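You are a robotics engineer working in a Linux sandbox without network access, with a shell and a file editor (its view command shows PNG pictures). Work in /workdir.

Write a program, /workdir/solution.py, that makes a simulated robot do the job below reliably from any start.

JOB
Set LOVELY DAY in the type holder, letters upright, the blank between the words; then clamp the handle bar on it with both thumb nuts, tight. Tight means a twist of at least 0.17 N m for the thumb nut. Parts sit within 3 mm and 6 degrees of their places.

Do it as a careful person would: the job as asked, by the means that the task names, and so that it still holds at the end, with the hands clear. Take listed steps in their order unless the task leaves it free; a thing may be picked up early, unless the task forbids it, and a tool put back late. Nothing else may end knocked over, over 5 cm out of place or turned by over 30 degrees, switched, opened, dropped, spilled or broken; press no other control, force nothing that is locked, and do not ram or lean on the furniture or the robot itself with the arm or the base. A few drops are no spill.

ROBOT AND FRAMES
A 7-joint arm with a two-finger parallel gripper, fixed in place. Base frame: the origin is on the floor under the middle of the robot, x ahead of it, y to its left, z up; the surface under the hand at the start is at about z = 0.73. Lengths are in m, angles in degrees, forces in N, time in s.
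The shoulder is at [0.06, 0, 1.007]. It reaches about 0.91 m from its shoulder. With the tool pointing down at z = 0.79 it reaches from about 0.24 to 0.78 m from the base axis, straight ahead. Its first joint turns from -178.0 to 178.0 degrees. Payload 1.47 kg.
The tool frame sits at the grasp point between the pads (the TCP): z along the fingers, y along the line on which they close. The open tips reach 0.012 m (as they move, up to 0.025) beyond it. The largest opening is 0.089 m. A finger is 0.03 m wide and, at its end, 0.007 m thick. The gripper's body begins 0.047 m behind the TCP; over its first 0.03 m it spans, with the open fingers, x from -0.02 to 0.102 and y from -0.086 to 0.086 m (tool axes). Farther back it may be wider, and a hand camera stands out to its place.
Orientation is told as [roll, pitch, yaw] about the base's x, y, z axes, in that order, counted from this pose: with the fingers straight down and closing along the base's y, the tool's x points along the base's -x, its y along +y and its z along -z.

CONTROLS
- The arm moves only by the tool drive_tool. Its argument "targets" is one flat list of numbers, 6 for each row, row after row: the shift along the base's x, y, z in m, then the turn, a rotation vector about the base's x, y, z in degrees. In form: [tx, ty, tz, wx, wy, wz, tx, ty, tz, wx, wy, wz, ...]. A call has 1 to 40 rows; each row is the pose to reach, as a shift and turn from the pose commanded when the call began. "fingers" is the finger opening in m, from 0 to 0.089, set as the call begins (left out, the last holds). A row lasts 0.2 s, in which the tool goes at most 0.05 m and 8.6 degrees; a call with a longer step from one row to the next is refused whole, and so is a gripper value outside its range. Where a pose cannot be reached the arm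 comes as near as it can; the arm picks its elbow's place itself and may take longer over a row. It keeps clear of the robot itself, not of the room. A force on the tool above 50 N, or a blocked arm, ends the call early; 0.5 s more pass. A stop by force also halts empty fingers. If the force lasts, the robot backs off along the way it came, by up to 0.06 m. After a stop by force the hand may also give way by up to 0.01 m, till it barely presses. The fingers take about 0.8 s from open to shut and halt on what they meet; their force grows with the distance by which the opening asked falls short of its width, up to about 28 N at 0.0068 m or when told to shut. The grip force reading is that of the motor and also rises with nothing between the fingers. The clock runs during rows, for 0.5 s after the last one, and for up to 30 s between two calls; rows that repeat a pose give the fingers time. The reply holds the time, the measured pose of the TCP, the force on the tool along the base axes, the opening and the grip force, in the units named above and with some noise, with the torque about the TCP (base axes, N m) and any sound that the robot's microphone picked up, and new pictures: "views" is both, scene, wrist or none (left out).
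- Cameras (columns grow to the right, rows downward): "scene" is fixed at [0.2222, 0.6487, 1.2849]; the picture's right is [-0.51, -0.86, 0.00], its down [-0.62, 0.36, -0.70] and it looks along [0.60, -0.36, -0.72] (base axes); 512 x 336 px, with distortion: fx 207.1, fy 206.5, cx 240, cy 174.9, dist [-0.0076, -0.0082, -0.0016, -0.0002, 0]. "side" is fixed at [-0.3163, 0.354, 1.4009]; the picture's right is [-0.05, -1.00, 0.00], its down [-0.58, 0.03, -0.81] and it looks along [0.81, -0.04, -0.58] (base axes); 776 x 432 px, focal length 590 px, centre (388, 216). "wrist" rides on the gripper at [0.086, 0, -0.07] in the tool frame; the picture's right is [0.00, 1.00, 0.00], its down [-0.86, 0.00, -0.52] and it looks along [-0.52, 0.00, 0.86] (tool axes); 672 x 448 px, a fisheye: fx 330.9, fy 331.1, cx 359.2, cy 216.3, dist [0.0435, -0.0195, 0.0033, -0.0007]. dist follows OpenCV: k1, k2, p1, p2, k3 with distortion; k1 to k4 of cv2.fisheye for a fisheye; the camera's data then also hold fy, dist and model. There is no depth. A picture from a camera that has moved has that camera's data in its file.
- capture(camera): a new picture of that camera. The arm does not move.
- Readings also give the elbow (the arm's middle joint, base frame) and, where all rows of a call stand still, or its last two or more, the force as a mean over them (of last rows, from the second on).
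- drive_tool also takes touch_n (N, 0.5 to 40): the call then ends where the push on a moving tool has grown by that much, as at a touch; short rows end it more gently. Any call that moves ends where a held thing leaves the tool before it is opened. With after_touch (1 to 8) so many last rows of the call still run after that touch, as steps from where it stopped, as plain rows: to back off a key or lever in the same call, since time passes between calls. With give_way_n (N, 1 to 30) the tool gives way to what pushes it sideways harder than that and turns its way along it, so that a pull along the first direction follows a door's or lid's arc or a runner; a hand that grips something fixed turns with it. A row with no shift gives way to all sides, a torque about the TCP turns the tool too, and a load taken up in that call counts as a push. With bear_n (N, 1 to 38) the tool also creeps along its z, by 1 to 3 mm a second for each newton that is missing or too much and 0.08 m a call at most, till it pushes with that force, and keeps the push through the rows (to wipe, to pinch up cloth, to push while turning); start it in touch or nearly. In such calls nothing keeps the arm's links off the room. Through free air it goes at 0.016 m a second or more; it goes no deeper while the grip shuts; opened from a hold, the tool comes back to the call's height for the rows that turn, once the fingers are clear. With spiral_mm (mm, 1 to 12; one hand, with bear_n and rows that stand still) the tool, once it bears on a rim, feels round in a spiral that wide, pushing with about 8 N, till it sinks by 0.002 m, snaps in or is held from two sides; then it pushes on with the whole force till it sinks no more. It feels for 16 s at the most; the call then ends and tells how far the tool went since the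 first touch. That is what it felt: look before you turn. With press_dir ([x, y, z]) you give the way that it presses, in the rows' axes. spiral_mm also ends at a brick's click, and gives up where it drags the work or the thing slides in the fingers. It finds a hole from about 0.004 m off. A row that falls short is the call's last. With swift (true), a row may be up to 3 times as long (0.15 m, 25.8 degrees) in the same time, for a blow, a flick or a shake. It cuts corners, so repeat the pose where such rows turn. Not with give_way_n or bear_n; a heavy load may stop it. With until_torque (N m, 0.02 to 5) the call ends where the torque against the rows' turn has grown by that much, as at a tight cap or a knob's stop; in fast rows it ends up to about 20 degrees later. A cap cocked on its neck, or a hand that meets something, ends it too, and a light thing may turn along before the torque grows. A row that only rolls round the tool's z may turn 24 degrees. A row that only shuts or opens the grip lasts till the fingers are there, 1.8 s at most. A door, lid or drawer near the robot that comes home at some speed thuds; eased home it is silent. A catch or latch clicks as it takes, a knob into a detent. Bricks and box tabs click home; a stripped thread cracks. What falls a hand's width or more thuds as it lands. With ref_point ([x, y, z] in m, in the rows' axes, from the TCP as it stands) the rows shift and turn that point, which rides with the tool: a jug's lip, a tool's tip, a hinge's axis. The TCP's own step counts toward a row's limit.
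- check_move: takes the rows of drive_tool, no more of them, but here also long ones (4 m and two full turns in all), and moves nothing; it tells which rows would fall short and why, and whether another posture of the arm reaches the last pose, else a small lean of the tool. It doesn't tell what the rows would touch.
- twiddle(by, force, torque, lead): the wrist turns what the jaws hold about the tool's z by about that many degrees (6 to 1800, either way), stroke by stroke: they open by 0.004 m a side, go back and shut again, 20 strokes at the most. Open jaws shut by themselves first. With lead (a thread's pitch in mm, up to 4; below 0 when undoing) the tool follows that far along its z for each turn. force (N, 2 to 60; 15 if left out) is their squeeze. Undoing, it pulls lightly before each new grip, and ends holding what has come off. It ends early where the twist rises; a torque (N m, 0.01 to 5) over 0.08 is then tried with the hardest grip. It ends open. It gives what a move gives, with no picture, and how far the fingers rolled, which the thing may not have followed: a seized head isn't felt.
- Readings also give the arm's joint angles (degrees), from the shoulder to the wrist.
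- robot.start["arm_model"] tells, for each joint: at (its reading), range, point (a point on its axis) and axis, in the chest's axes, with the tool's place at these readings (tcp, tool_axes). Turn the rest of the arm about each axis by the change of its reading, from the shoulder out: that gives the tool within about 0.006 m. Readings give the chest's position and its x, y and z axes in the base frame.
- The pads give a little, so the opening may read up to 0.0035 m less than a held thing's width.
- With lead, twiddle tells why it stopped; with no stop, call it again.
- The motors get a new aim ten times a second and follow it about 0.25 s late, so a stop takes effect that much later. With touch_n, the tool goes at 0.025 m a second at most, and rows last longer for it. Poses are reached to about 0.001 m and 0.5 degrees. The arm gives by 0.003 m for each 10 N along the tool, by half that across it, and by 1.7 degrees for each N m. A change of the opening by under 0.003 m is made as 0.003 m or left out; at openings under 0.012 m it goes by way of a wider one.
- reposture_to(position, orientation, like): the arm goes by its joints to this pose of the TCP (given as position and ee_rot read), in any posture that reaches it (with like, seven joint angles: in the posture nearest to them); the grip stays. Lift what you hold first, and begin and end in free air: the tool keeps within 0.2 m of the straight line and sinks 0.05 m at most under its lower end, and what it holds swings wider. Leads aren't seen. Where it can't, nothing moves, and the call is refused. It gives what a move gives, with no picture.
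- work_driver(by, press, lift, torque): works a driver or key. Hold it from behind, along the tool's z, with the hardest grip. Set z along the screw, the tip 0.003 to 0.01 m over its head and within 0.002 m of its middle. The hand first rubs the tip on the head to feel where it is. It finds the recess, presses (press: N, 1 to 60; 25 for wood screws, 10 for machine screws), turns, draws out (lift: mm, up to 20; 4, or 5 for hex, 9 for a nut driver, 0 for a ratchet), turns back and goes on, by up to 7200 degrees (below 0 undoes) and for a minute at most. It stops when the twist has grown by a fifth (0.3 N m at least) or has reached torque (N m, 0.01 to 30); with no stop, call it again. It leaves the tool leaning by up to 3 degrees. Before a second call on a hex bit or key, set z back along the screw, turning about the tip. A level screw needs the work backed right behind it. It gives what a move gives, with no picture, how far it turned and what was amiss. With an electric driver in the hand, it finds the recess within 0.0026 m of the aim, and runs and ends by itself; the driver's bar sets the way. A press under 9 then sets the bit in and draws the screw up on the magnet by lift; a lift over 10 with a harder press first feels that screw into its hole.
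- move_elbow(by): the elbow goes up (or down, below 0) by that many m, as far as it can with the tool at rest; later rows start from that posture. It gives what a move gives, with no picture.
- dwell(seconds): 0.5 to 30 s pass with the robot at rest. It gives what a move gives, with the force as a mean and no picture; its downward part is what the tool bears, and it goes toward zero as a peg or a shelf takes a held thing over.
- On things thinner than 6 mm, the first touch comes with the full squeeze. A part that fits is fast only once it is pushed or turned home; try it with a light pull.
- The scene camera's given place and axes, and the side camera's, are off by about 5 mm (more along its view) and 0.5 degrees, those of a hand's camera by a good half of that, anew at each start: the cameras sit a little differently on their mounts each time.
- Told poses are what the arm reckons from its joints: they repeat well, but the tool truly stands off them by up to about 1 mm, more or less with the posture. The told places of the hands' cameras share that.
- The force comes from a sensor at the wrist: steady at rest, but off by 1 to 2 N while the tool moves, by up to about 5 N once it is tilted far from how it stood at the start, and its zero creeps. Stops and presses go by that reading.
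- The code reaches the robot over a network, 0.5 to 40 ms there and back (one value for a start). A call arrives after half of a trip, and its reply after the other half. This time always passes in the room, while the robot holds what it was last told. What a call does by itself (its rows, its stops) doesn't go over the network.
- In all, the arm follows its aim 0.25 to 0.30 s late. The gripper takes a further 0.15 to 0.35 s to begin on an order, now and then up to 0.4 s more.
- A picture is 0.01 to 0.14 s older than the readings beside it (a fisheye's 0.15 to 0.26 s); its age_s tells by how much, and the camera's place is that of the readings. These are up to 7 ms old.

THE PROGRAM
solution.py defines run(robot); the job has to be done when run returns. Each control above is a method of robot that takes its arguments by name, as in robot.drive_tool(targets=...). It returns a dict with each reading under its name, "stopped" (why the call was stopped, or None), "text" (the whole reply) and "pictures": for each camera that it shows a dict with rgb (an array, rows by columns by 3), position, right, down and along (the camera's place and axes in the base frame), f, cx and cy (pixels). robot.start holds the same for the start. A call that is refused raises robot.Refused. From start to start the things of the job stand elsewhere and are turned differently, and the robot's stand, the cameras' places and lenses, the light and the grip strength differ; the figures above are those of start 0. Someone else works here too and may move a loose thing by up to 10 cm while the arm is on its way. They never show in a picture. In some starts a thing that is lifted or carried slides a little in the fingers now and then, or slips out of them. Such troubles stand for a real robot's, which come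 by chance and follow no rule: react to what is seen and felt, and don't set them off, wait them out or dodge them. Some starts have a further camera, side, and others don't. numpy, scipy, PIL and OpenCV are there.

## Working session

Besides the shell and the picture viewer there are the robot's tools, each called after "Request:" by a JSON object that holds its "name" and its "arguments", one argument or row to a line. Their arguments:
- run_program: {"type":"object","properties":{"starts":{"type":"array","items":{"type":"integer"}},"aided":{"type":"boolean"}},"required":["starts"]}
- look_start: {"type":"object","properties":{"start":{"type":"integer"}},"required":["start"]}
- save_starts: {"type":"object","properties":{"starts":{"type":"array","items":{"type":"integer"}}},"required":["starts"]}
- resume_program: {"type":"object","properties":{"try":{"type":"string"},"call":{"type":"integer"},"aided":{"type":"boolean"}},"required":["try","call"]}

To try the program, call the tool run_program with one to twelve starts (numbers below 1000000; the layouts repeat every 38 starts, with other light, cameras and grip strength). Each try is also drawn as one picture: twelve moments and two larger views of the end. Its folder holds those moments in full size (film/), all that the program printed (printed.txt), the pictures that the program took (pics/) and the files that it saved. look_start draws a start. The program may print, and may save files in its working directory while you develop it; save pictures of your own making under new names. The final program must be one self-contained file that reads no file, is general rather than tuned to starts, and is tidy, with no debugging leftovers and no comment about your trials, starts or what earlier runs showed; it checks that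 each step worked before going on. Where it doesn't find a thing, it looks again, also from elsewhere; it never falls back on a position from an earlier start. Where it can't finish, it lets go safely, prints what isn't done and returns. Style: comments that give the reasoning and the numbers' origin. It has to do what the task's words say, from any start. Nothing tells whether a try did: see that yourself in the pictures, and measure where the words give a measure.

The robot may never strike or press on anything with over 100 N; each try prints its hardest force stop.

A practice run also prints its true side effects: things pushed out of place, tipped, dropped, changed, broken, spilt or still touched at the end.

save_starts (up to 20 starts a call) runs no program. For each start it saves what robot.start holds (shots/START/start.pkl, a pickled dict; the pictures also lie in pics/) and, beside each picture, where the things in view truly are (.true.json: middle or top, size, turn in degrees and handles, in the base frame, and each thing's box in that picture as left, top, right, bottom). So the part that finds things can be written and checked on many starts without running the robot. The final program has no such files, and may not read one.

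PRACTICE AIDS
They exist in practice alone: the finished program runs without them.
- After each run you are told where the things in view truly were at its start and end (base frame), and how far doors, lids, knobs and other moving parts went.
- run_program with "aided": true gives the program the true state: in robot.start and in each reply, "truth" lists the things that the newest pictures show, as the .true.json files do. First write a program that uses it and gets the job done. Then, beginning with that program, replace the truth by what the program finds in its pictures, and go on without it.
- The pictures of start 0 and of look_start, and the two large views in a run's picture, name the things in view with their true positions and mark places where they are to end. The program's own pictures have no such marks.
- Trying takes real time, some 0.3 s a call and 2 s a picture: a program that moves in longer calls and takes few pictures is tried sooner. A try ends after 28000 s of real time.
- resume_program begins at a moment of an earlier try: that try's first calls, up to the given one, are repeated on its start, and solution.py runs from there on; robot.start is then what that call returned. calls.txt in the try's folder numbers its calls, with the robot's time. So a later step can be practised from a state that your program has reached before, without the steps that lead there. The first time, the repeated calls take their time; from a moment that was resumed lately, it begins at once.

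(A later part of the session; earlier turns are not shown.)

```bash
cd /workdir && ls runs/049_start236 | grep -v pkl; ls runs/049_start236/film; cat runs/049_start236/trace.txt | tail -50 | cut -c1-220
```

```text
calls.txt
film
film.png
pics
printed.txt
solution.py
trace.txt
00_0s.png
01_39s.png
02_62s.png
03_132s.png
04_184s.png
05_229s.png
06_317s.png
07_394s.png
08_540s.png
09_740s.png
10_821s.png
11_914s.png
  495    refit holder m 0.47 d [-0.5 -0.4  0.0] r [0.0 0.0 0.0] ERR [-1.2 -0.6  0.0] yaw 0 tilt 0/0
  498    lower short -0.2 xy [ 0.1 -0.0] tilt 0 [-0.4  0.2 -0.6] 
  499    lower short 4.8 xy [-0.3 -0.0] tilt 0 [-0.7  0.1 -0.3] stopped in row 4: the force on the tool 
  501    lower short -0.6 xy [ 0.4 -0.2] tilt 0 [-0.3 -0.7 -1.0] 
  502    lower short 4.3 xy [ 0.2 -0.2] tilt 0 [-0.5 -0.2 -0.4] stopped in row 5: the force on the tool 
  504    lower short 0.1 xy [-0.2  0.2] tilt 0 [-0.5 -0.4 -0.7] 
  505    lower short 3.8 xy [0.1 0.7] tilt 0 [-1.1 -0.2 -0.1] stopped in row 5: the force on the tool 
  507    lower short -0.1 xy [-0.8 -0.4] tilt 0 [-0.8 -0.7 -0.3] 
  509    lower short 3.4 xy [ 0.1 -0.5] tilt 0 [-0.8 -1.0 -0.5] stopped in row 5: the force on the tool 
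  510    lower short 0.2 xy [-0.0  0.6] tilt 0 [-0.6 -0.1 -0.5] 
  512    lower short 2.4 xy [-0.0 -0.1] tilt 0 [-0.8 -1.2 -0.4] stopped in row 5: the force on the tool 
  516    refit nut m 0.78 d [-0.5 -1.4  0.0] r [0.0 0.0 0.0] ERR [-0.2 -0.3  0.0] yaw 0 tilt 0/0
  516 PICK nut [609.2 454.5 738.5] tilt 12 grip [ 0.9  0.0 22.3] w 24
  522    refit nut m 0.50 d [ 0.5 -0.5  0.0] r [0.0 0.0 0.0] ERR [-0.3 -1.0  0.5] yaw 0 tilt 0/0
  527    lower short 0.1 xy [-0.4 -0.1] tilt 12 [-0.1 -0.4  0.1] 
  541    held nut ERR [-0.7 -0.6 -0.3] yaw 0 tilt 1/0 toolx [-0.6  0.8 -0.2]
  541    refit holder m 0.45 d [-0.5  0.6  0.0] r [0.0 0.0 0.0] ERR [-0.7  0.0  0.0] yaw -1 tilt 0/0
  544    lower short -0.2 xy [ 0.1 -0.2] tilt 12 [-1.0 -0.1 -1.0] 
  545    lower short 0.3 xy [0.3 0.6] tilt 12 [-1.0  1.0 -1.7] stopped in row 5: the force on the tool 
  549    refit nut m 0.73 d [-0.5  0.4  0.0] r [0.0 0.0 0.0] ERR [-0.7 -0.3  0.0] yaw 0 tilt 0/0
  549    stroke tilt 0 half 45
  555    refit nut m 0.71 d [-1.0 -3.4  0.0] r [0.0 0.0 0.0] ERR [-1.2 -1.7  0.0] yaw 0 tilt 0/0
  558    lower short 0.2 xy [-0.5 -0.2] tilt 0 [-0.5 -0.3 -0.5] 
  635 TURNED -1 1692 0.10 {'step': 90} 0.03 maxF 3.5 
        twists -1 2 -1 1 -1 2 -1 3 -1 -3 -1 1 -2 -1 0 -0 -1 -3 -0 2 -1 -0 -1 1 -1 1 -2 -2 0 2 -1 1 0 -2 -1 -2
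  635    stroke tilt 0 half 41
  644    refit nut m 0.70 d [-0.4  0.7  0.0] r [0.0 0.0 0.0] ERR [-0.6  0.0  0.0] yaw 0 tilt 0/0
  646    lower short -0.2 xy [0.1 0.3] tilt 0 [-0.9 -0.2  0.2] 
  734 TURNED 1 1692 0.10 {'step': 90} 0.02 maxF 5.9 
        twists -0 -2 0 -4 -1 1 -1 1 -1 1 -1 -0 -1 -2 -1 -1 -1 -1 -2 1 -2 -1 -2 -5 -2 -4 -1 0 -2 1 -2 0 -2 0 -1 0 -1 1 -1 -1
  734    stroke tilt 0 half 41
  737    refit nut m 0.71 d [-0.8 -1.0  0.0] r [0.0 0.0 0.0] ERR [-0.4  0.1  0.4] yaw 0 tilt 0/0
  740    lower short -0.0 xy [-0.1 -0.2] tilt 0 [-1.2 -0.5 -0.1] 
  794 TURNED 1 1200 0.10 {'step': 7.5} 0.14 maxF 3.5 
        twists -1 1 -0 1 1 -4 -3 1 2 1 -0 -1 -2 1 -2 1 -0 1 0 0 1 -1 1 -5 -2 0 0 -1 -2 -2 -0 -5 -3 -3 -0 1 -3 -1 -0 -2 -0 1 -2 -2 -0 1 -2 -2 -1 0 1 4 7 13 16
  794    stroke tilt 0 half 45
  802    refit nut m 0.71 d [ 0.7 -1.1  0.0] r [0.0 0.0 0.0] ERR [ 0.5 -0.8 -0.5] yaw 0 tilt 0/0
  805    lower short 0.0 xy [-0.2 -0.0] tilt 0 [-1.3 -0.4  0.0] 
  861 TURNED -1 1200 0.26 {'step': 7.5} 0.27 maxF 6.2 
        twists -1 2 4 2 5 7 8 5 6 6 5 8 10 -1 10 8 7 7 9 9 13 10 11 9 11 14 -2 12 14 13 15 13 15 13 19 16 14 15 13 -1 13 17 18 16 18 19 21 18 23 21 22 21 -2 22 22 24 32 25
  861    stroke tilt 0 half 41
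  870    refit nut m 0.71 d [-0.7 -1.1  0.0] r [0.0 0.0 0.0] ERR [-1.1 -0.0  0.4] yaw 0 tilt 0/0
  872    lower short 0.2 xy [-0.6 -0.2] tilt 0 [-1.1 -0.7  0.2] 
  892 TURNED 1 1200 0.26 {'step': 7.5} 0.28 maxF 2.1 
        twists -2 20 8 4 -4 21 26 20 9 3 -8 20 -1 20 12 4 -4 17 28
  892    stroke tilt 0 half 45
  900    refit nut m 0.71 d [-0.2 -0.2  0.0] r [0.0 0.0 0.0] ERR [ 0.3 -1.0 -0.6] yaw 0 tilt 0/0
  903    lower short 0.3 xy [ 0.2 -0.7] tilt 0 [-1.2 -0.7  0.0] 
  913 TURNED -1 1200 0.26 {'step': 7.5} 0.27 maxF 2.8 
        twists -0 16 10 1 -12 24 24 26 30
```

```bash
cd /workdir && cat dev/parts/40_table* dev/parts/50_parts* dev/parts/55_fit*
```

```text
# ---------------------------------------------------------------- the table and the wall

HALF = np.array([542, 210]) * MM            # half the length and half the width of the table's top, measured


def table_grid(table, step, height, margin=0.0):
    x, y = HALF + margin
    return carry(table, lattice(np.arange(-x, x, step), np.arange(-y, y, step), height))


def find_table(pictures):
    """The pose of the table's top, with x along it and y toward the wall.

    It is the oblong of the table's size that the pictures agree on best, so it matters little if one of them
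    misses an end or takes a door for the table. What none of them shows counts neither way.
    """
    masks = [mask - 0.4 for mask in masks_of(pictures, "table")]
    grid = lattice(*[np.arange(-1.2, 1.2, 10 * MM)] * 2, TABLE)
    rough, share = fit_oblong(grid, vote(pictures, masks, grid), *(2 * HALF / MM))
    if share < 0.05:
        raise Trouble("the table is not in sight")
    rough = rough @ turned(2, 180 * (rough[:3, 1] @ rough[:3, 3] < 0))
    votes = vote(pictures, masks, table_grid(rough, 2 * MM, 0, 0.08))

    def contrast(poses):
        """How much more table there is on lines just inside the edge than on lines just outside it."""
        total = 0
        for out in (-18, -8, -4, -1.5, 1.5, 4, 8, 18):
            rim = spread_out(inverse(rough) @ poses, prism(oblong(*(2 * HALF / MM + 2 * out)), 0, 0, True)[:, :3])
            total -= np.sign(out) * lookup(votes, (rim[..., :2] + HALF + 0.08) / (2 * MM)).mean(1)
        return total
    return climb(contrast, rough, [10, 10, 0, 0, 0, 1])[0]


class Scene:
    """What is known to stand where."""

    def __init__(self):
        self.things = []

    def set_table(self, table, wall_gap):
        self.table = table
        x, y = HALF / MM
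        y += wall_gap / MM
        # Higher up, the wall carries a light switch. What stands beyond the table's ends is not known.
        self.wall = table @ boxes((-2000, 2000, y, y + 200, -100, 1000), (-2000, 2000, y - 20, y, 330, 1000))
        self.furniture = table @ boxes((-2000, 2000, -2000, 2000, -200, 0), (x + 100, 2000, -500, y, 0, 250),
                                       (-2000, -x - 100, -500, y, 0, 250))

    def all(self, *kinds):
        return [thing for thing in self.things if thing.kind in kinds]

    @property
    def sky(self):
        """The height from which on the air is free: 15 mm over the tallest thing, or over the 55 mm of the bar."""
        return max([TABLE + 55 * MM] + [extent(thing.solids, Z) for thing in self.things]) + 15 * MM

    def has_room(self, solids):
        """Whether some boxes lie over the table, well in from its edges."""
        solids = inverse(self.table) @ solids
        return all(extent(solids, side * axis) < half - 25 * MM
                   for axis, half in zip((X, Y), HALF) for side in (1, -1))

    def solids(self, but=()):
        """Boxes round everything but the wall and some things; the table comes first."""
        return np.concatenate([self.furniture] + [t.solids for t in self.things if t not in but])


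# ---------------------------------------------------------------- the parts
# Sizes are in mm, measured in pictures. A part's origin is its middle, or for the long parts the middle of its foot.

def edge(a, b, faces=(Z, -Z), radius=0):
    """An edge as rows of point, direction, the normals of the faces that meet in it, and a rod's radius."""
    a, b = np.multiply([a, b], MM)
    length = np.linalg.norm(b - a)
    count = int(np.sqrt(length / MM) * 1.2) + 1
    return np.array([[*(a + k * (b - a)), *unit(b - a), *faces[0], *faces[1], radius * MM]
                     for k in (np.arange(count) + 0.5) / count])


def prism(corners, foot, top, rim_only=False):
    """Edges of an upright prism, from its corners in counter-clockwise order."""
    corners = np.c_[corners, np.zeros(len(corners))]
    nexts = np.roll(corners, -1, 0)
    out = unit(np.cross(nexts - corners, Z))
    edges = [edge(a + top * Z, b + top * Z, (Z, Z if rim_only else n)) for a, b, n in zip(corners, nexts, out)]
    if not rim_only:
        edges += [edge(a + foot * Z, b + foot * Z, (-Z, n)) for a, b, n in zip(corners, nexts, out)]
        if len(corners) == 4:
            edges += [edge(a + foot * Z, a + top * Z, n) for a, *n in zip(corners, out, np.roll(out, 1, 0))]
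    return np.vstack(edges)


def oblong(length, width, x=0):
    return np.array([(-1, -1), (1, -1), (1, 1), (-1, 1)]) * [length / 2, width / 2] + [x, 0]


def circle(diameter, x=0, sides=16):
    return spin(2, np.arange(sides) * 360 / sides)[:, :2, 0] * diameter / 2 + [x, 0]


def rod(a, b, diameter):
    return np.vstack([edge(a, b, radius=side * diameter / 2) for side in (1, -1)])


def placed(where, edges):
    vectors = edges[:, :12].reshape(-1, 4, 3) @ where[:3, :3].T
    vectors[:, 0] += where[:3, 3]
    return np.c_[vectors.reshape(-1, 12), edges[:, 12]]


class Kind:
    """The first of the solids is the body. The others hide little: they are thin or, like the bar's plate, clear."""

    def __init__(self, name, solids, *edges):
        self.name, self.solids, self.edges = name, solids, np.vstack(edges)


ENDS = (-1, 1)
STUD = 119                                  # the studs stand this far from the holder's middle
TYPE_HEIGHT = 34.5                          # the top of a block that is seated in its pocket
MOUNTED = 35                                # height of the bar's plate when it lies on the letters
POCKETS = np.arange(-90, 91, 20)
TALL = 33.5                                 # a letter block: 30 of wood on 3.5 of rubber
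LETTER = Kind("letter block", boxes((-8, 8, -10, 10, -TALL / 2, TALL / 2)),
              prism(oblong(16, 20), TALL / 2 - 30, TALL / 2))
BLANK = Kind("blank block", boxes((-8, 8, -10, 10, -15, 15)), prism(oblong(16, 20), -15, 15))
NUT = Kind("thumb nut", boxes((-12, 12, -12, 12, -3.2, 8.5), (-6, 6, -6, 6, -8.5, -3.2)),       # a wheel on a hub
           prism(circle(24.7), -3.2, 8.5), rod((0, 0, -3.2), (0, 0, 8.5), 24.7),
           prism(circle(6.8, sides=8), 0, 8.5, True), prism(circle(12, sides=8), -8.5, -8.5)[16:])
HOLDER = Kind("type holder",
              boxes((-132, 132, -26, 26, 0, 20.3), *[(e * STUD - 3, e * STUD + 3, -3, 3, 20, 52) for e in ENDS]),
              prism(oblong(264, 52), 0, 20.3), *[prism(oblong(18.2, 22.2, x), 0, 20.3, True) for x in POCKETS],
              *[rod((e * STUD, 0, 22), (e * STUD, 0, 50), 6) for e in ENDS])
GRIP = pose((0, 0, 45.7 * MM))              # the middle of the bar's grip
BAR = Kind("handle bar",
           boxes((-51, 51, -9, 9, 37, 55), (-132, 132, -13, 13, 0, 8), (-103, 103, -3, 3, 8, 49)),
           prism(oblong(264, 26), 0, 7.5, True), rod((-51, 0, 45.7), (51, 0, 45.7), 18),
           placed(GRIP @ turned(1, 90), prism(circle(18, sides=8), -51, 51)),
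           *[edges for e in ENDS for edges in (
               prism(circle(7.4, e * STUD, 8), 0, 7.5, True), rod((e * 53, 0, 45.7), (e * 92, 0, 45.7), 5),
               rod((e * 100, 0, 10), (e * 100, 0, 38), 5))])
REST = Kind("type rest", boxes((-80, 80, -85, 85, 0, 18)), prism(oblong(160, 170), 0, 18))
NUT_BLOCK = Kind("nut block",
                 boxes((-65, 65, -25, 25, 0, 12), *[(e * 35 - 3, e * 35 + 3, -3, 3, 12, 22) for e in ENDS]),
                 prism(oblong(130, 50), 0, 12))


class Thing:
    def __init__(self, kind, where, letter=None):
        self.kind, self.pose, self.letter = kind, where, letter

    @property
    def solids(self):
        return self.pose @ self.kind.solids

    @property
    def at(self):
        return self.pose[:3, 3]

    @property
    def upright(self):
        return self.pose[2, 2] > np.cos(np.radians(6))


def bodies(things):
    return np.reshape([thing.solids[0] for thing in things], (-1, 4, 4))


def arc(x, y, rx, ry, first, last):
    return [(x + rx * c, y + ry * s) for c, s in spin(2, np.linspace(first, last, 16))[:, :2, 0]]


# The labels' type: height of the letter, width of its strokes, and the strokes, about the label's middle.
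STROKES = {
    "L": (12, 2.3, [[(-2.9, 9), (-2.9, -4.05), (3.7, -4.05)]]),
    "O": (10.4, 1.8, [arc(0, 1.05, 3.9, 4.15, 0, 360)]),
    "V": (10.7, 2.1, [[(-4.4, 7.4), (0, -4), (4.4, 7.4)]]),
    "E": (10.7, 1.9, [[(3.5, 5.45), (-3.1, 5.45), (-3.1, -3.45), (3.7, -3.45)], [(-3.1, 1.1), (3.2, 1.1)]]),
    "Y": (10.7, 2.1, [[(-4.3, 7.4), (0, 0.6), (4.3, 7.4)], [(0, 0.6), (0, -6)]]),
    "D": (10, 1.9, [[(-0.2, 5.15), (-3.1, 5.15), (-3.1, -3.15)] + arc(-0.2, 1, 3.9, 4.15, -90, 90)]),
    "A": (10.1, 2.0, [[(-4.3, -5), (0, 5.8), (4.3, -5)], [(-2.3, -0.7), (2.3, -0.7)]]),
}


def draw_label(height, stroke, lines):
    """The white label with its letter and the line under it, on a dark ground, at 10 pixels to the mm."""
    def pixels(points):
        return np.int32(np.round(np.add(points, 13) * 10))
    mm = np.arange(261) / 10 - 13
    ink = cv2.polylines(np.zeros((261, 261), np.uint8), [pixels(p) for p in lines], False, 1, int(stroke * 10))
    ink[abs(mm - 1) > height / 2] = 0
    cv2.rectangle(ink, pixels((-5.6, -7.9)), pixels((5.6, -6.9)), 1, -1)
    paper = np.outer(abs(mm) < 9.5, abs(mm) < 7.5)
    return cv2.GaussianBlur(np.float32(paper & (ink == 0)), (0, 0), 4.5)


LABELS = {letter: draw_label(*design) for letter, design in STROKES.items()}
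FACE = lattice(np.linspace(-8.4, 8.4, 22), np.linspace(-10.2, 10.2, 27), TALL / 2).reshape(-1, 3) * MM


def pattern(values):
    """Values without their mean and scale: the dot product of two patterns is their correlation."""
    return unit(values - values.mean(-1, keepdims=True))


def label_pattern(letter, points):
    return pattern(lookup(LABELS[letter], points[..., :2] / (1.012 * MM) * 10 + 130))    # the print is 1.2 % larger


# ---------------------------------------------------------------- fitting a part to pictures

def spread_out(poses, points):
    """Points of a part for each of many poses."""
    return points @ poses[:, :3, :3].swapaxes(1, 2) + poses[:, None, :3, 3]


def edge_match(edges, poses, picture):
    """For each pose, the mean contrast (0 to 1) across those edges of a part that face the camera."""
    point, along, face, other_face, radius = np.split(edges, [3, 6, 9, 12], axis=1)
    eye = np.einsum("kji,kj->ki", poses[:, :3, :3], picture.eye[:3, 3] - poses[:, :3, 3])
    view = eye[:, None] - point
    facing = np.maximum((view * face).sum(2), (view * other_face).sum(2)) > 0
    point = point + radius * unit(np.cross(along, view)) if radius.any() else point
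    uv = picture.project(spread_out(poses, point))
    u, v = unit(picture.project(spread_out(poses, point + along * MM)) - uv).transpose(2, 0, 1)
    contrast = np.sqrt(abs((lookup(picture.edges, uv) * np.dstack([u * u, u * v, v * v])).sum(2)))
    contrast /= contrast + 0.15             # a glaring edge is not to outweigh all the faint ones
    return (contrast * facing).sum(1) / (facing.sum(1) + 1)


def label_match(letter, poses, picture):
    return pattern(picture.sample(picture.ink, spread_out(poses, FACE))) @ label_pattern(letter, FACE)


def label_shows(where, picture, solids=boxes()):
    face = carry(where, np.c_[oblong(13, 17), np.full(4, TALL / 2 + 1)] * MM)
    return unit(picture.eye[:3, 3] - face[0]) @ where[:3, 2] > 0.4 and picture.sees(face, solids).all()


def climb(score, start, spread, axes=np.eye(3), rounds=12):
    """The best pose near start, and its score, by a random search that narrows round its best tries.

    The spread gives the doubt about the shifts along three axes (mm) and the turns about them.
    """
    def poses(steps):
        steps = steps * spread
        out = np.tile(start, (len(steps), 1, 1))
        out[:, :3, :3] = Rotation.from_rotvec(steps[:, 3:] @ axes.T, degrees=True).as_matrix() @ start[:3, :3]
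        out[:, :3, 3] += steps[:, :3] @ axes.T * MM
        return out
    dice, mean, scatter = np.random.default_rng(0), np.zeros(6), np.eye(6)
    for _ in range(rounds):
        steps = dice.multivariate_normal(np.zeros(6), scatter, 16 * np.count_nonzero(spread))
        best = steps[np.argsort(-score(poses(mean + steps)))[:len(steps) // 6]]
        mean, scatter = mean + best.mean(0), 0.25 * scatter + 0.75 * best.T @ best / len(best)
    found = poses(mean[None])
    return found[0], score(found)[0]


def matcher(thing, pictures, solids=boxes(), most=5):
    """A score for poses of a thing near its present one, from the pictures that show most of it."""
    views = []
    for picture in pictures:
        if thing.letter and label_shows(thing.pose, picture, solids):
            views.append((3 * picture.detail(thing.at), picture, None))
        else:
            seen = picture.sees(carry(thing.pose, thing.kind.edges[:, :3]), solids)
            views.append((seen.mean() * picture.detail(thing.at) * (seen.mean() > 0.15), picture, seen))
    views = [view for view in sorted(views, key=lambda view: -view[0])[:most] if view[0] > 0]

    def score(poses):
        total = np.zeros(len(poses))
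        for weight, picture, seen in views:
            total += weight * (label_match(thing.letter, poses, picture) if seen is None
                               else edge_match(thing.kind.edges[seen], poses, picture))
        return total / (sum(view[0] for view in views) or 1)
    return score
```

```bash
cd /workdir && cat dev/parts/60_survey* dev/parts/65_plan*
```

```text
# ---------------------------------------------------------------- finding the parts

def against_table(scene, picture, points):
    """Which points a picture shows in front of the table or the wall; the floor is coloured like wood and brass."""
    eye = picture.eye[:3, 3]
    behind = carry(inverse(scene.table), eye + (points - eye) * ((TABLE - eye[2]) / (points[..., 2:] - eye[2])))
    return (abs(behind[..., 0]) < HALF[0]) & (behind[..., 1] > -HALF[1])


def sight_labels(picture, scene, holders):
    """The standing letter blocks in one picture: bright spots and the holder's pockets, matched with each letter."""
    grid = table_grid(scene.table, 2 * MM, TALL * MM, 0.02)
    blue = picture.sample(picture.blue, grid)
    bright = ndimage.gaussian_filter(blue, 3)
    spots = grid[(bright == ndimage.maximum_filter(bright, 7)) & (bright > ndimage.grey_opening(bright, 17) + 0.15)]
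    spots = np.vstack([spots] + [carry(t.pose, lattice(POCKETS, [0], TALL)[0] * MM) for t in holders])
    spots = spots[picture.sees(spots) & (picture.detail(spots) > 1)]
    disc = lattice(np.arange(-12, 13), np.arange(-12, 13)).reshape(-1, 3) * MM
    disc = disc[np.linalg.norm(disc, axis=1) < 12 * MM]
    shifts = lattice(np.arange(-4, 5), np.arange(-4, 5)).reshape(-1, 1, 3) * MM
    turns = spin(2, np.arange(0, 360, 10))
    patterns = np.array([label_pattern(letter, disc @ turns) for letter in LABELS])
    found = []
    for spot in spots:
        likeness = patterns @ pattern(picture.sample(picture.ink, spot + shifts + disc)).T
        letter, turn, shift = np.unravel_index(likeness.argmax(), likeness.shape)
        thing = Thing(LETTER, pose(spot + shifts[shift, 0] - TALL / 2 * MM * Z, turns[turn]), list(LABELS)[letter])
        if likeness.max() > 0.6 and label_shows(thing.pose, picture):
            thing.pose, match = climb(matcher(thing, [picture]), thing.pose, [0.5, 0.5, 0, 0, 0, 4], rounds=7)
            if match > 0.8:
                found.append((match, thing, picture))
    return found


def group_labels(pictures, scene, holders=()):
    """The sightings (thing, picture) of each standing letter block, the best one first."""
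    groups = []
    sightings = [s for picture in pictures for s in sight_labels(picture, scene, holders)]
    for _, thing, picture in sorted(sightings, key=lambda s: -s[0]):
        near = [g for g in groups if apart(g[0][0].pose, thing.pose) < 15 * MM]
        if not near:
            groups.append([(thing, picture)])
        elif np.linalg.norm(turn_between(near[0][0][0].pose, thing.pose)) < 10:
            near[0].append((thing, picture))
    return groups


def calibrate(groups):
    """How the camera sits askew on its mount: the pose that makes all sightings of each label agree."""
    def askew(x):
        return pose(x[:3] * MM, Rotation.from_rotvec(x[3:], degrees=True).as_matrix())

    def misfit(x):
        out = [x / [3, 3, 3, 0.3, 0.3, 0.3] * 0.2]          # the told doubts, against 0.2 mm for a sighting
        for sightings in groups:
            eyes = np.array([p.told @ askew(x) for _, p in sightings])
            rays = np.array([eye[:3, :3] @ carry(inverse(p.eye), t.at + TALL / 2 * MM * Z)
                             for eye, (t, p) in zip(eyes, sightings)])
            spots = eyes[:, :3, 3] + rays * ((TABLE + TALL * MM - eyes[:, 2, 3]) / rays[:, 2])[:, None]
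            out.append((spots - spots.mean(0))[:, :2].ravel() / MM)
        return np.concatenate(out)
    return askew(least_squares(misfit, np.zeros(6), loss="soft_l1", f_scale=0.4).x)


def read_label(thing, pictures, solids=boxes()):
    """Gives a letter block the letter, and the one of its two headings, that its label matches best."""
    pictures = [p for p in pictures if label_shows(thing.pose, p, solids)]
    fits = []
    for letter, turn in itertools.product(LABELS, (0, 180)):
        guess = Thing(LETTER, thing.pose @ turned(2, turn), letter)
        score = matcher(guess, pictures, most=3)
        fits.append((score(guess.pose[None])[0], score, guess))
    fits = [(*climb(score, guess.pose, [0.5, 0.5, 0, 0, 0, 2], guess.pose[:3, :3], rounds=6), guess.letter)
            for _, score, guess in sorted(fits, key=lambda fit: -fit[0])[:3]]
    where, match, letter = max(fits, key=lambda fit: fit[1])
    thing.pose, thing.letter = (where, letter) if match > 0.7 else (thing.pose, None)


def settle_height(thing, picture, pictures):
    """Moves a sighted letter along its line of sight, if other pictures show that it stands on something."""
    ray = thing.at + TALL / 2 * MM * Z - picture.eye[:3, 3]
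    poses = np.array([pose(ray / ray[2] * up * MM) @ thing.pose for up in range(36)])
    scores = matcher(thing, [p for p in pictures if label_shows(thing.pose, p)])(poses)
    if scores.max() > scores[:3].max() + 0.1:
        thing.pose = poses[scores.argmax()]


def find_long_parts(scene, pictures):
    """Holder, type rest and nut block by their tops; the bar by its grip: on the table, the rest or the holder."""
    things = []
    for kind, materials, length, width, heights in (
            (HOLDER, ["slate"], 264, 52, [20]), (REST, ["brown"], 160, 170, [18]), (NUT_BLOCK, ["wood"], 130, 50, [12]),
            (BAR, ["brown", "wood"], 100, 18, [46, 46 + 18, 46 + MOUNTED])):
        fits = []
        for height in heights:
            grid = table_grid(scene.table, 2 * MM, height * MM)
            votes = vote(pictures, masks_of(pictures, *materials), grid, says=functools.partial(against_table, scene))
            where, share = fit_oblong(grid, votes, length, width)
            if share > 0.25:
                where = raised(where, -heights[0] * MM)
                fits.append(climb(matcher(Thing(kind, where), pictures), where, [1.5, 1.5, 0, 0, 0, 1.2]))
        if fits:
            where, match = max(fits, key=lambda fit: fit[1])
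            if kind is BAR:                 # it may have slipped from the fingers and lie askew on something
                askew, better = climb(matcher(Thing(kind, where), pictures), where, [1.5, 1.5, 3, 2, 2, 0.5])
                where = askew if better > match + 0.04 else where
            things.append(Thing(kind, where))
    return things


ATTITUDES = np.array([np.eye(3), spin(0, 180), spin(0, 90), spin(1, 90)])    # on either end, on either side


def fit_loose(kind, seed, pictures, masks, solids):
    """The pose of a nut or of a block's wood near a seed, and its match. Many poses are drawn by lot; those
    that lie best within the outlines in all pictures are judged by their edges and improved."""
    steps = np.arange(-30, 31, 2) * MM
    hull = vote(pictures, masks, seed + np.stack(np.meshgrid(steps, steps, steps, indexing="ij"), 3))
    score = matcher(Thing(kind, pose(seed)), pictures, solids)
    dice, count, fits = np.random.default_rng(0), 20000, []
    for leaning in (False, True):
        tries = np.tile(np.eye(4), (count, 1, 1))
        tries[:, :3, 3] = seed + dice.normal(0, [3, 3, 6], (count, 3)) * MM
        tries[:, :3, :3] = (Rotation.random(count, dice).as_matrix() if leaning else
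                            spin(2, dice.uniform(0, 360, count)) @ dice.choice(ATTITUDES, count))
        points = spread_out(tries, 0.93 * kind.edges[::4, :3])
        inside = ndimage.map_coordinates(hull, ((points - seed) / MM / 2 + 15).T, order=0).mean(0)
        tries = tries[np.argsort((points[..., 2].min(1) < TABLE - MM) - inside)[:1000]]
        spread = np.array([1, 1, 1, 5 * leaning, 5 * leaning, 5])
        rough = [climb(score, t, spread, rounds=5) for t in tries[np.argsort(-score(tries))[:6]]]
        fits.append(climb(score, max(rough, key=lambda fit: fit[1])[0], spread / 2))
    return fits[int(fits[1][1] > fits[0][1] + 0.03)]        # more freedom always fits a little better


def name_block(wood, pictures, solids):
    """A letter block has its label on one end of the wood and its rubber on the other; the blank has neither."""
    solids = np.concatenate([solids, wood @ BLANK.solids])
    label = np.c_[oblong(12, 16), np.full(4, 15.5)] * MM
    rubber = np.c_[np.vstack([oblong(12, 16), oblong(6, 17), oblong(13, 8)]), np.full(12, -17)] * MM
    ends = [wood, wood @ turned(0, 180)]
    signs = [vote(pictures, masks_of(pictures, "white"), carry(end, label), solids).mean()
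             + 2 * vote(pictures, masks_of(pictures, "rubber"), carry(end, rubber), solids).mean() for end in ends]
    if max(signs) < 0.25:
        return Thing(BLANK, max(ends, key=lambda end: end[2, 2]))
    thing = Thing(LETTER, ends[np.argmax(signs)] @ pose((0, 0, (15 - TALL / 2) * MM)))
    if thing.upright:
        read_label(thing, pictures)
    return thing


def find_loose(scene, pictures, things, kind, material, count):
    """Adds the nuts or blocks that stand wherever the pictures agree on their material and nothing known explains it."""
    def says(picture, points):
        known = picture.masks["white"].copy()
        for thing in things:
            if thing.kind in ((NUT,) if kind is NUT else (NUT, LETTER, BLANK, NUT_BLOCK)):
                known |= picture.outline(carry(thing.pose, thing.kind.edges[:, :3]))
        on_stud = points[..., 2] > TABLE + 50 * MM
        return (against_table(scene, picture, points) | on_stud) * picture.sample(~known, points)

    grid = np.array([table_grid(scene.table, 3 * MM, h * MM) for h in (8, 15, 22, 29, 58)])
    worth = np.ones(grid.shape[:3], bool)
    worth[-1] = False
    for holder in (t for t in things if t.kind is HOLDER and kind is NUT):
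        worth[-1] = np.linalg.norm(abs(carry(inverse(holder.pose), grid[-1])[..., :2]) - [STUD * MM, 0], axis=2) < 0.02
    masks = masks_of(pictures, material)
    outlines = masks if kind is NUT else masks_of(pictures, material, "rubber", "white")
    for _ in range(count + 2):
        votes = np.zeros(worth.shape)
        votes[worth] = vote(pictures, masks, grid[worth], says=says)
        worth &= votes > 0.15
        votes = ndimage.gaussian_filter(votes, (0, 2, 2))
        if count <= 0 or votes.max() < 0.35:
            break
        seed = grid.reshape(-1, 3)[votes.argmax()]
        solids = bodies(things)
        where, match = fit_loose(kind, seed, pictures, outlines, solids)
        if match > 0.42 and all(apart(where, t.pose) > 12 * MM for t in things if t.kind in (NUT, LETTER, BLANK)):
            gap = -extent(where @ kind.solids, -Z) - TABLE
            where = raised(where, -gap) if kind is NUT and where[2, 2] > 0.99 and gap < 3 * MM else where
            things.append(Thing(NUT, levelled(where)) if kind is NUT else name_block(where, pictures, solids))
            count -= 1
        else:
            worth &= np.linalg.norm(grid - seed, axis=3) > 15 * MM


def find_seated_blank(pictures, holder):
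    """Between letters, little of the blank shows but its top, so each pocket is searched for that."""
    seats = [holder.pose @ pose(np.array([x, 0, TYPE_HEIGHT - 15]) * MM) for x in POCKETS]
    top = np.c_[oblong(10, 14), np.full(4, 15)] * MM
    return [Thing(BLANK, seat) for seat in seats
            if vote(pictures, masks_of(pictures, "wood"), carry(seat, top)).min() > 0.6]


def find_things(scene, pictures):
    things = find_long_parts(scene, pictures)
    holders = [t for t in things if t.kind is HOLDER]
    for (thing, picture), *more in group_labels(pictures, scene, holders):
        witnessed = any(t.letter == thing.letter and p is not picture for t, p in more) and thing.letter
        settle_height(thing, picture, pictures)
        if all(apart(thing.pose, t.pose) > 12 * MM for t in things if t.kind is LETTER):
            read_label(thing, pictures, bodies(things))
            thing.letter = thing.letter or witnessed
            if thing.letter:                # in one picture alone, a leaning block may pass for a standing one
                things.append(thing)
    for holder in holders:
        things += find_seated_blank(pictures, holder)
    find_loose(scene, pictures, things, NUT, "brass", 2)
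    find_loose(scene, pictures, things, BLANK, "wood", len(WORDS) - sum(t.kind in (LETTER, BLANK) for t in things))
    return things


# ---------------------------------------------------------------- choosing grasps and moves

Grasp = namedtuple("Grasp", "cost grip width")      # grip: the thing's pose in the tool frame
Goal = namedtuple("Goal", "cost pose")
Move = namedtuple("Move", "cost thing grasp goal")
SLACK = 8 * MM                                      # the least that the fingers open beyond a thing's width


def holds(thing):
    """How the pads can close on a thing: the line they close on, the width there, a cost, and points to cover."""
    x, y, z = thing.pose[:3, :3].T
    if thing.kind is NUT:
        wheel = carry(thing.pose, np.outer(np.linspace(-3, 8.5, 5), Z * MM))
        lines = spin(2, np.arange(0, 180, 15)) @ X if abs(z[2]) > 0.99 else [y]
        return [(line, 24 * MM, 0, wheel) for line in lines]
    if thing.kind is BAR:                           # the grip is round, so the hand may lean away from the wall
        middle = (thing.pose @ GRIP)[None, :3, 3]
        return [(y * c + z * s, 18 * MM, 8 * abs(s), middle) for c, s, _ in spin(2, [0, 18, -18, 36, -36]) @ X]
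    if thing.kind is HOLDER:                        # by the top of one stud, over the type
        return [(x, 6 * MM, 0, carry(thing.pose, np.linspace((STUD, 0, 38), (STUD, 0, 52), 8) * MM))]
    body = carry(thing.solids[0], list(itertools.product(np.linspace(-1, 1, 7), repeat=3)))
    return [(y, 20 * MM, 0, body), (x, 16 * MM, 0.5, body), (z, np.ptp(body @ z), 3, body)]


def grasp_at(thing, line, points, tilt, offset, bite):
    """The tool's pose with the tips a bite (mm) past the nearest of the points, and shifted aside by an offset."""
    down = unit(line[2] * line - Z)
    along = Rotation.from_rotvec(tilt * line, degrees=True).apply(down)
    aside = np.cross(line, along)
    tips = (points @ along).min() + bite * MM
    middle = points[points @ along < tips].mean(0)
    return pose(middle + (tips - TIPS - middle @ along) * along + offset * MM * aside, np.c_[aside, line, along])


def grasps(thing):
    """All ways to take a thing. Tilts of 36 and 54 degrees add up to the quarter turn that stands a thing up.

    A finger is twice as wide as a block, so offsets keep it off the next block.
    """
    offsets, bites = (0,) if thing.kind is BAR else (0, 6, -6), (11, 7.5)
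    if not thing.upright:                           # the tips' corners leave little choice over the table
        offsets, bites = range(-9, 10, 3), (11, 9, 7, 5)
    found = []
    for (line, width, cost, points), side, tilt, offset, bite in itertools.product(
            holds(thing), (1, -1), (0, 12, -12, 24, -24, 36, -36, 45, -45, 54, -54), offsets, bites):
        if abs(line[2]) < 0.6:
            tool = grasp_at(thing, side * line, points, tilt, offset, bite)
            found.append(Grasp(cost + (tilt / 20) ** 2 + abs(offset) / 20 + (11 - bite) / 2,
                               inverse(tool) @ thing.pose, width))
    return sorted(found, key=lambda grasp: grasp.cost)


class Planner:
    """Finds moves whose poses are in reach and whose ways down are clear. Costs count about 1 for each
    drawback of the size of a 20 degree tilt."""

    def __init__(self, scene, arm):
        self.scene, self.arm = scene, arm
        self.dice, self.whim = np.random.default_rng(0), 0      # after a mishap, chance varies the choice

    def effort(self, tool, width, solids, load=boxes(), slack=SLACK):
        """The cost of coming straight down to a pose and of gripping there; inf if blocked or out of reach."""
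        opening = width + slack
        hand = tool @ hand_boxes(opening, width)
        to_wall = clearance(hand, self.scene.wall)
        if -extent(hand, -Z) < TABLE + 1.5 * MM or to_wall < 5 * MM:
            return np.inf
        gap = clearance(np.concatenate([raised(hand, h * MM) for h in (0, 15, 35)]), solids)
        if gap < 1.2 * MM:
            return np.inf
        q, strain = self.arm.kinematics.solve(tool)
        if q is None or clearance(self.arm.body(q, opening)[-2:], np.concatenate([solids, self.scene.wall])) < 5 * MM:
            return np.inf
        strain = max(strain, self.arm.kinematics.solve(self.arm.above(tool, load))[1])
        return strain + max(0, 1.5 - gap / (3 * MM)) + max(0, 2 - to_wall / (15 * MM))

    def placing(self, kind, grasp, goals, solids, limit=np.inf):
        """The cheapest of some goals for a thing in a grasp, with its cost; None if all cost more than a limit."""
        best = None
        for goal in goals:
            if goal.cost < limit:
                tool = goal.pose @ inverse(grasp.grip)
                cost = goal.cost + 4 * (1 + tool[2, 2]) + self.effort(tool, grasp.width, solids, grasp.grip @ kind.solids)
                if cost < limit:
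                    best, limit = Goal(cost, goal.pose), cost
        return best

    def direct(self, thing, goals, but=()):
        """The cheapest move that takes a thing to one of some goals in one go, or None."""
        solids, best = self.scene.solids(but=(thing, *but)), Move(np.inf, None, None, None)
        others = self.scene.solids(but=(thing, *but, *self.scene.all(HOLDER)))
        goals = [goal for goal in goals if clearance(goal.pose @ thing.kind.solids, others) > -2 * MM]
        for grasp in grasps(thing):
            if grasp.cost > best.cost:
                break
            fitting = [goal for goal in goals if (goal.pose @ inverse(grasp.grip))[2, 2] < -0.5]
            if fitting:
                cost = grasp.cost + self.whim * self.dice.random()
                cost += self.effort(thing.pose @ inverse(grasp.grip), grasp.width, solids)
                goal = cost < best.cost and self.placing(thing.kind, grasp, fitting, solids, best.cost - cost)
                if goal:
                    best = Move(cost + goal.cost, thing, grasp, goal.pose)
        return best if best.thing else None

    def parking(self, thing, attitude=np.eye(3), spots=3):
        """Poses on the table in an attitude, at the few spots that are most open and in easy reach."""
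        scene, solids = self.scene, self.scene.solids(but=(thing,))
        rests = pose(axes=attitude) @ thing.kind.solids
        radius = max(extent(rests, X), extent(rests, Y))
        choice = []
        for point in table_grid(scene.table, 30 * MM, 0, -0.06).reshape(-1, 3):
            reach = (point - self.arm.kinematics.shoulder)[:2]
            if 0.3 < np.linalg.norm(reach) < 0.62 and abs(heading(reach)) < 95:
                speck = pose(point + 12 * MM * Z) @ boxes((-1, 1, -1, 1, -1, 1))
                room = min(clearance(speck, solids[1:]), clearance(speck, scene.wall) - 0.06, radius + 0.1)
                choice.append((np.linalg.norm(point - thing.at) - 20 * room + self.whim * self.dice.random() / 5, *point))
        goals, taken = [], []
        for _, *point in sorted(choice):
            if len(taken) < spots and all(np.linalg.norm(np.subtract(point, other)) > 0.05 for other in taken):
                poses = [pose(point + extent(rests, -Z) * Z, spin(2, yaw) @ attitude) for yaw in range(0, 360, 30)]
                poses = [p for p in poses if clearance(p @ thing.kind.solids, solids[1:]) > 15 * MM
                         and scene.has_room(p @ thing.kind.solids)]
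                goals += [Goal(len(taken) / 2, p) for p in poses]
                taken += [point] if poses else []
        return goals

    def toward(self, thing, goals, but=()):
        """The first move toward some goals, by way of the table where it takes more than one grasp.

        Without goals, the thing is to stand upright in the open. None if there is no way.
        """
        move = goals and thing.upright and self.direct(thing, goals, but)
        if move:
            return move
        standing = self.parking(thing)
        if thing.kind is NUT and not thing.upright:         # a short drop lets the tilted fingers take more of it
            standing += [Goal(cost + 1, raised(where, 3 * MM)) for cost, where in standing]
        if thing.kind is BLANK:
            standing += [Goal(cost, where @ turned(0, 180)) for cost, where in standing]
        sides = [] if thing.kind is BAR else [spin(axis, turn) for axis in (0, 1) for turn in (90, -90)]
        lying = [goal for side in sides if not thing.upright for goal in self.parking(thing, side, 1)]
        for stops, onward in ((standing, goals), (lying, standing)):
            for _ in range(6):
                move = self.direct(thing, stops, but)
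                if not move:
                    break
                if not onward or self.direct(Thing(thing.kind, move.goal), onward, (thing, *but)):
                    return move
                stops = [goal for goal in stops if np.linalg.norm(turn_between(goal.pose, move.goal)) > 40]
        return None

    def next_move(self, choices, goals, keep):
        """The next move for the handiest of some things, or else one that takes something out of its way."""
        for plan in (lambda t: goals and t.upright and self.direct(t, goals), lambda t: self.toward(t, goals)):
            moves = [move for move in map(plan, choices) if move]
            if moves:
                return min(moves, key=lambda move: move.cost)
        thing = choices[0]
        ends = np.concatenate([thing.solids] + [goal.pose @ thing.kind.solids for goal in goals[:1]])
        near = sorted((t for t in self.scene.all(LETTER, BLANK, NUT, BAR) if t is not thing and t not in keep),
                      key=lambda t: clearance(t.solids, ends))[:4]
        for crowd in [[t] for t in near] + [near]:
            if self.toward(thing, goals, crowd):
                for other in crowd:
                    move = self.toward(other, [])
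                    if move:
                        return move
        raise Trouble(f"no way was found to move the {thing.kind.name}")

    def stroke(self, nut, home):
        """The tool's pose in the middle of the longest stroke that turns a nut on its stud, and its half angle.

        The bar's post stands 19 mm from the stud, so a long stroke needs the fingers set off or leaning away.
        """
        solids, step, best = self.scene.solids(but=(nut,)), 7.5, (0, None)
        nut = Thing(NUT, home)                              # there is least room at the end of the thread
        wheel = holds(nut)[0][3]
        for tilt, offset in itertools.product((0, 12, -12, 20, -20, 36, -36, 50, -50), (9, -9)):
            tools = [grasp_at(nut, line, wheel, tilt, offset, 10) for line in spin(2, np.arange(0, 360, step)) @ X]
            efforts = np.array([self.effort(tool, 24 * MM, solids) for tool in tools])
            # A stroke is driven by rows, so it must neither change the posture nor near the last joint's stop.
            joints = np.array([self.arm.kinematics.solve(tool)[0] or np.full(7, 999) for tool in tools])
            efforts[(abs(joints - np.roll(joints, 1, 0)).max(1) > 20) | (abs(joints[:, 6]) > 158)] = np.inf
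            for count in range(13, int(best[0]), -1):
                worst = np.max([np.roll(efforts, -k) for k in range(count)], 0)
                if worst.min() < 8:
                    first = tools[worst.argmin()]
                    best = count, about(nut.at, (count - 1) * step / 2) @ first
                    break
            if best[0] >= 10:
                break
        if best[0] < 5:
            raise Trouble("there is no room to turn a thumb nut")
        return best[1], (best[0] - 1) * step / 2
```

```bash
cd /workdir && cp -r dev/parts dev/parts_049 && sh dev/build.sh; awk 'length > 120 {print FILENAME":"FNR": "length}' dev/parts/*.py; cat dev/edit.py; cat dev/build.sh dev/mkdev.sh; wc dev/sol.py
cat > dev/unused.py <<'EOF'
import ast,re,sys
src=open('dev/sol.py').read()
t=ast.parse(src)
names=set()
for n in ast.walk(t):
    if isinstance(n,(ast.FunctionDef,ast.ClassDef)): names.add(n.name)
    if isinstance(n,ast.Name) and isinstance(n.ctx,ast.Store): names.add(n.id)
    if isinstance(n,ast.Attribute) and isinstance(n.ctx,ast.Store): names.add(n.attr)
    if isinstance(n,ast.alias): names.add((n.asname or n.name))
    if isinstance(n,ast.arg): names.add(n.arg)
loads=set()
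for n in ast.walk(t):
    if isinstance(n,ast.Name) and isinstance(n.ctx,ast.Load): loads.add(n.id)
    if isinstance(n,ast.Attribute) and isinstance(n.ctx,ast.Load): loads.add(n.attr)
print(sorted(names-loads))
for f in ast.walk(t):
    if isinstance(f,ast.FunctionDef):
        st={n.id for n in ast.walk(f) if isinstance(n,ast.Name) and isinstance(n.ctx,ast.Store)}|{a.arg for a in f.args.args}
        ld={n.id for n in ast.walk(f) if isinstance(n,ast.Name) and isinstance(n.ctx,ast.Load)}
        u=st-ld-{'_','self'}
        if u: print(f.name,u)
EOF
python3 dev/unused.py
```

```text
dev/parts/30_arm.py:15: 124
dev/parts/60_survey.py:152: 121
dev/parts/65_plan.py:83: 122
dev/parts/65_plan.py:116: 122
dev/parts/70_job.py:100: 125
dev/parts/80_job.py:30: 123
def sub(p,a,b):
    p='/workdir/dev/parts/'+[f for f in __import__('os').listdir('/workdir/dev/parts') if f.startswith(str(p))][0]
    s=open(p).read(); assert s.count(a)==1,(p,s.count(a),a); open(p,'w').write(s.replace(a,b))
def cut(p,a,b,new):
    p='/workdir/dev/parts/'+[f for f in __import__('os').listdir('/workdir/dev/parts') if f.startswith(str(p))][0]
    s=open(p).read(); i=s.index(a); j=s.index(b,i+1) if b else len(s); open(p,'w').write(s[:i]+new+s[j:])
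#!/bin/sh
cd /workdir/dev; cat parts/*.py > sol.py
#!/bin/sh
cd /workdir/dev; sh build.sh
{ cat sol.py; grep -v "sys.path.insert" trace.py; cat <<'X'
import sys,pickle,time,os
class _G:
    def __getattr__(s,k): return globals()[k]
    def __setattr__(s,k,v): globals()[k]=v
install(_G(),keep=True)
X
} > ../solution.py
 1686 11363 86630 dev/sol.py
['_', '__init__', 'run']
grasp_at {'thing'}
```

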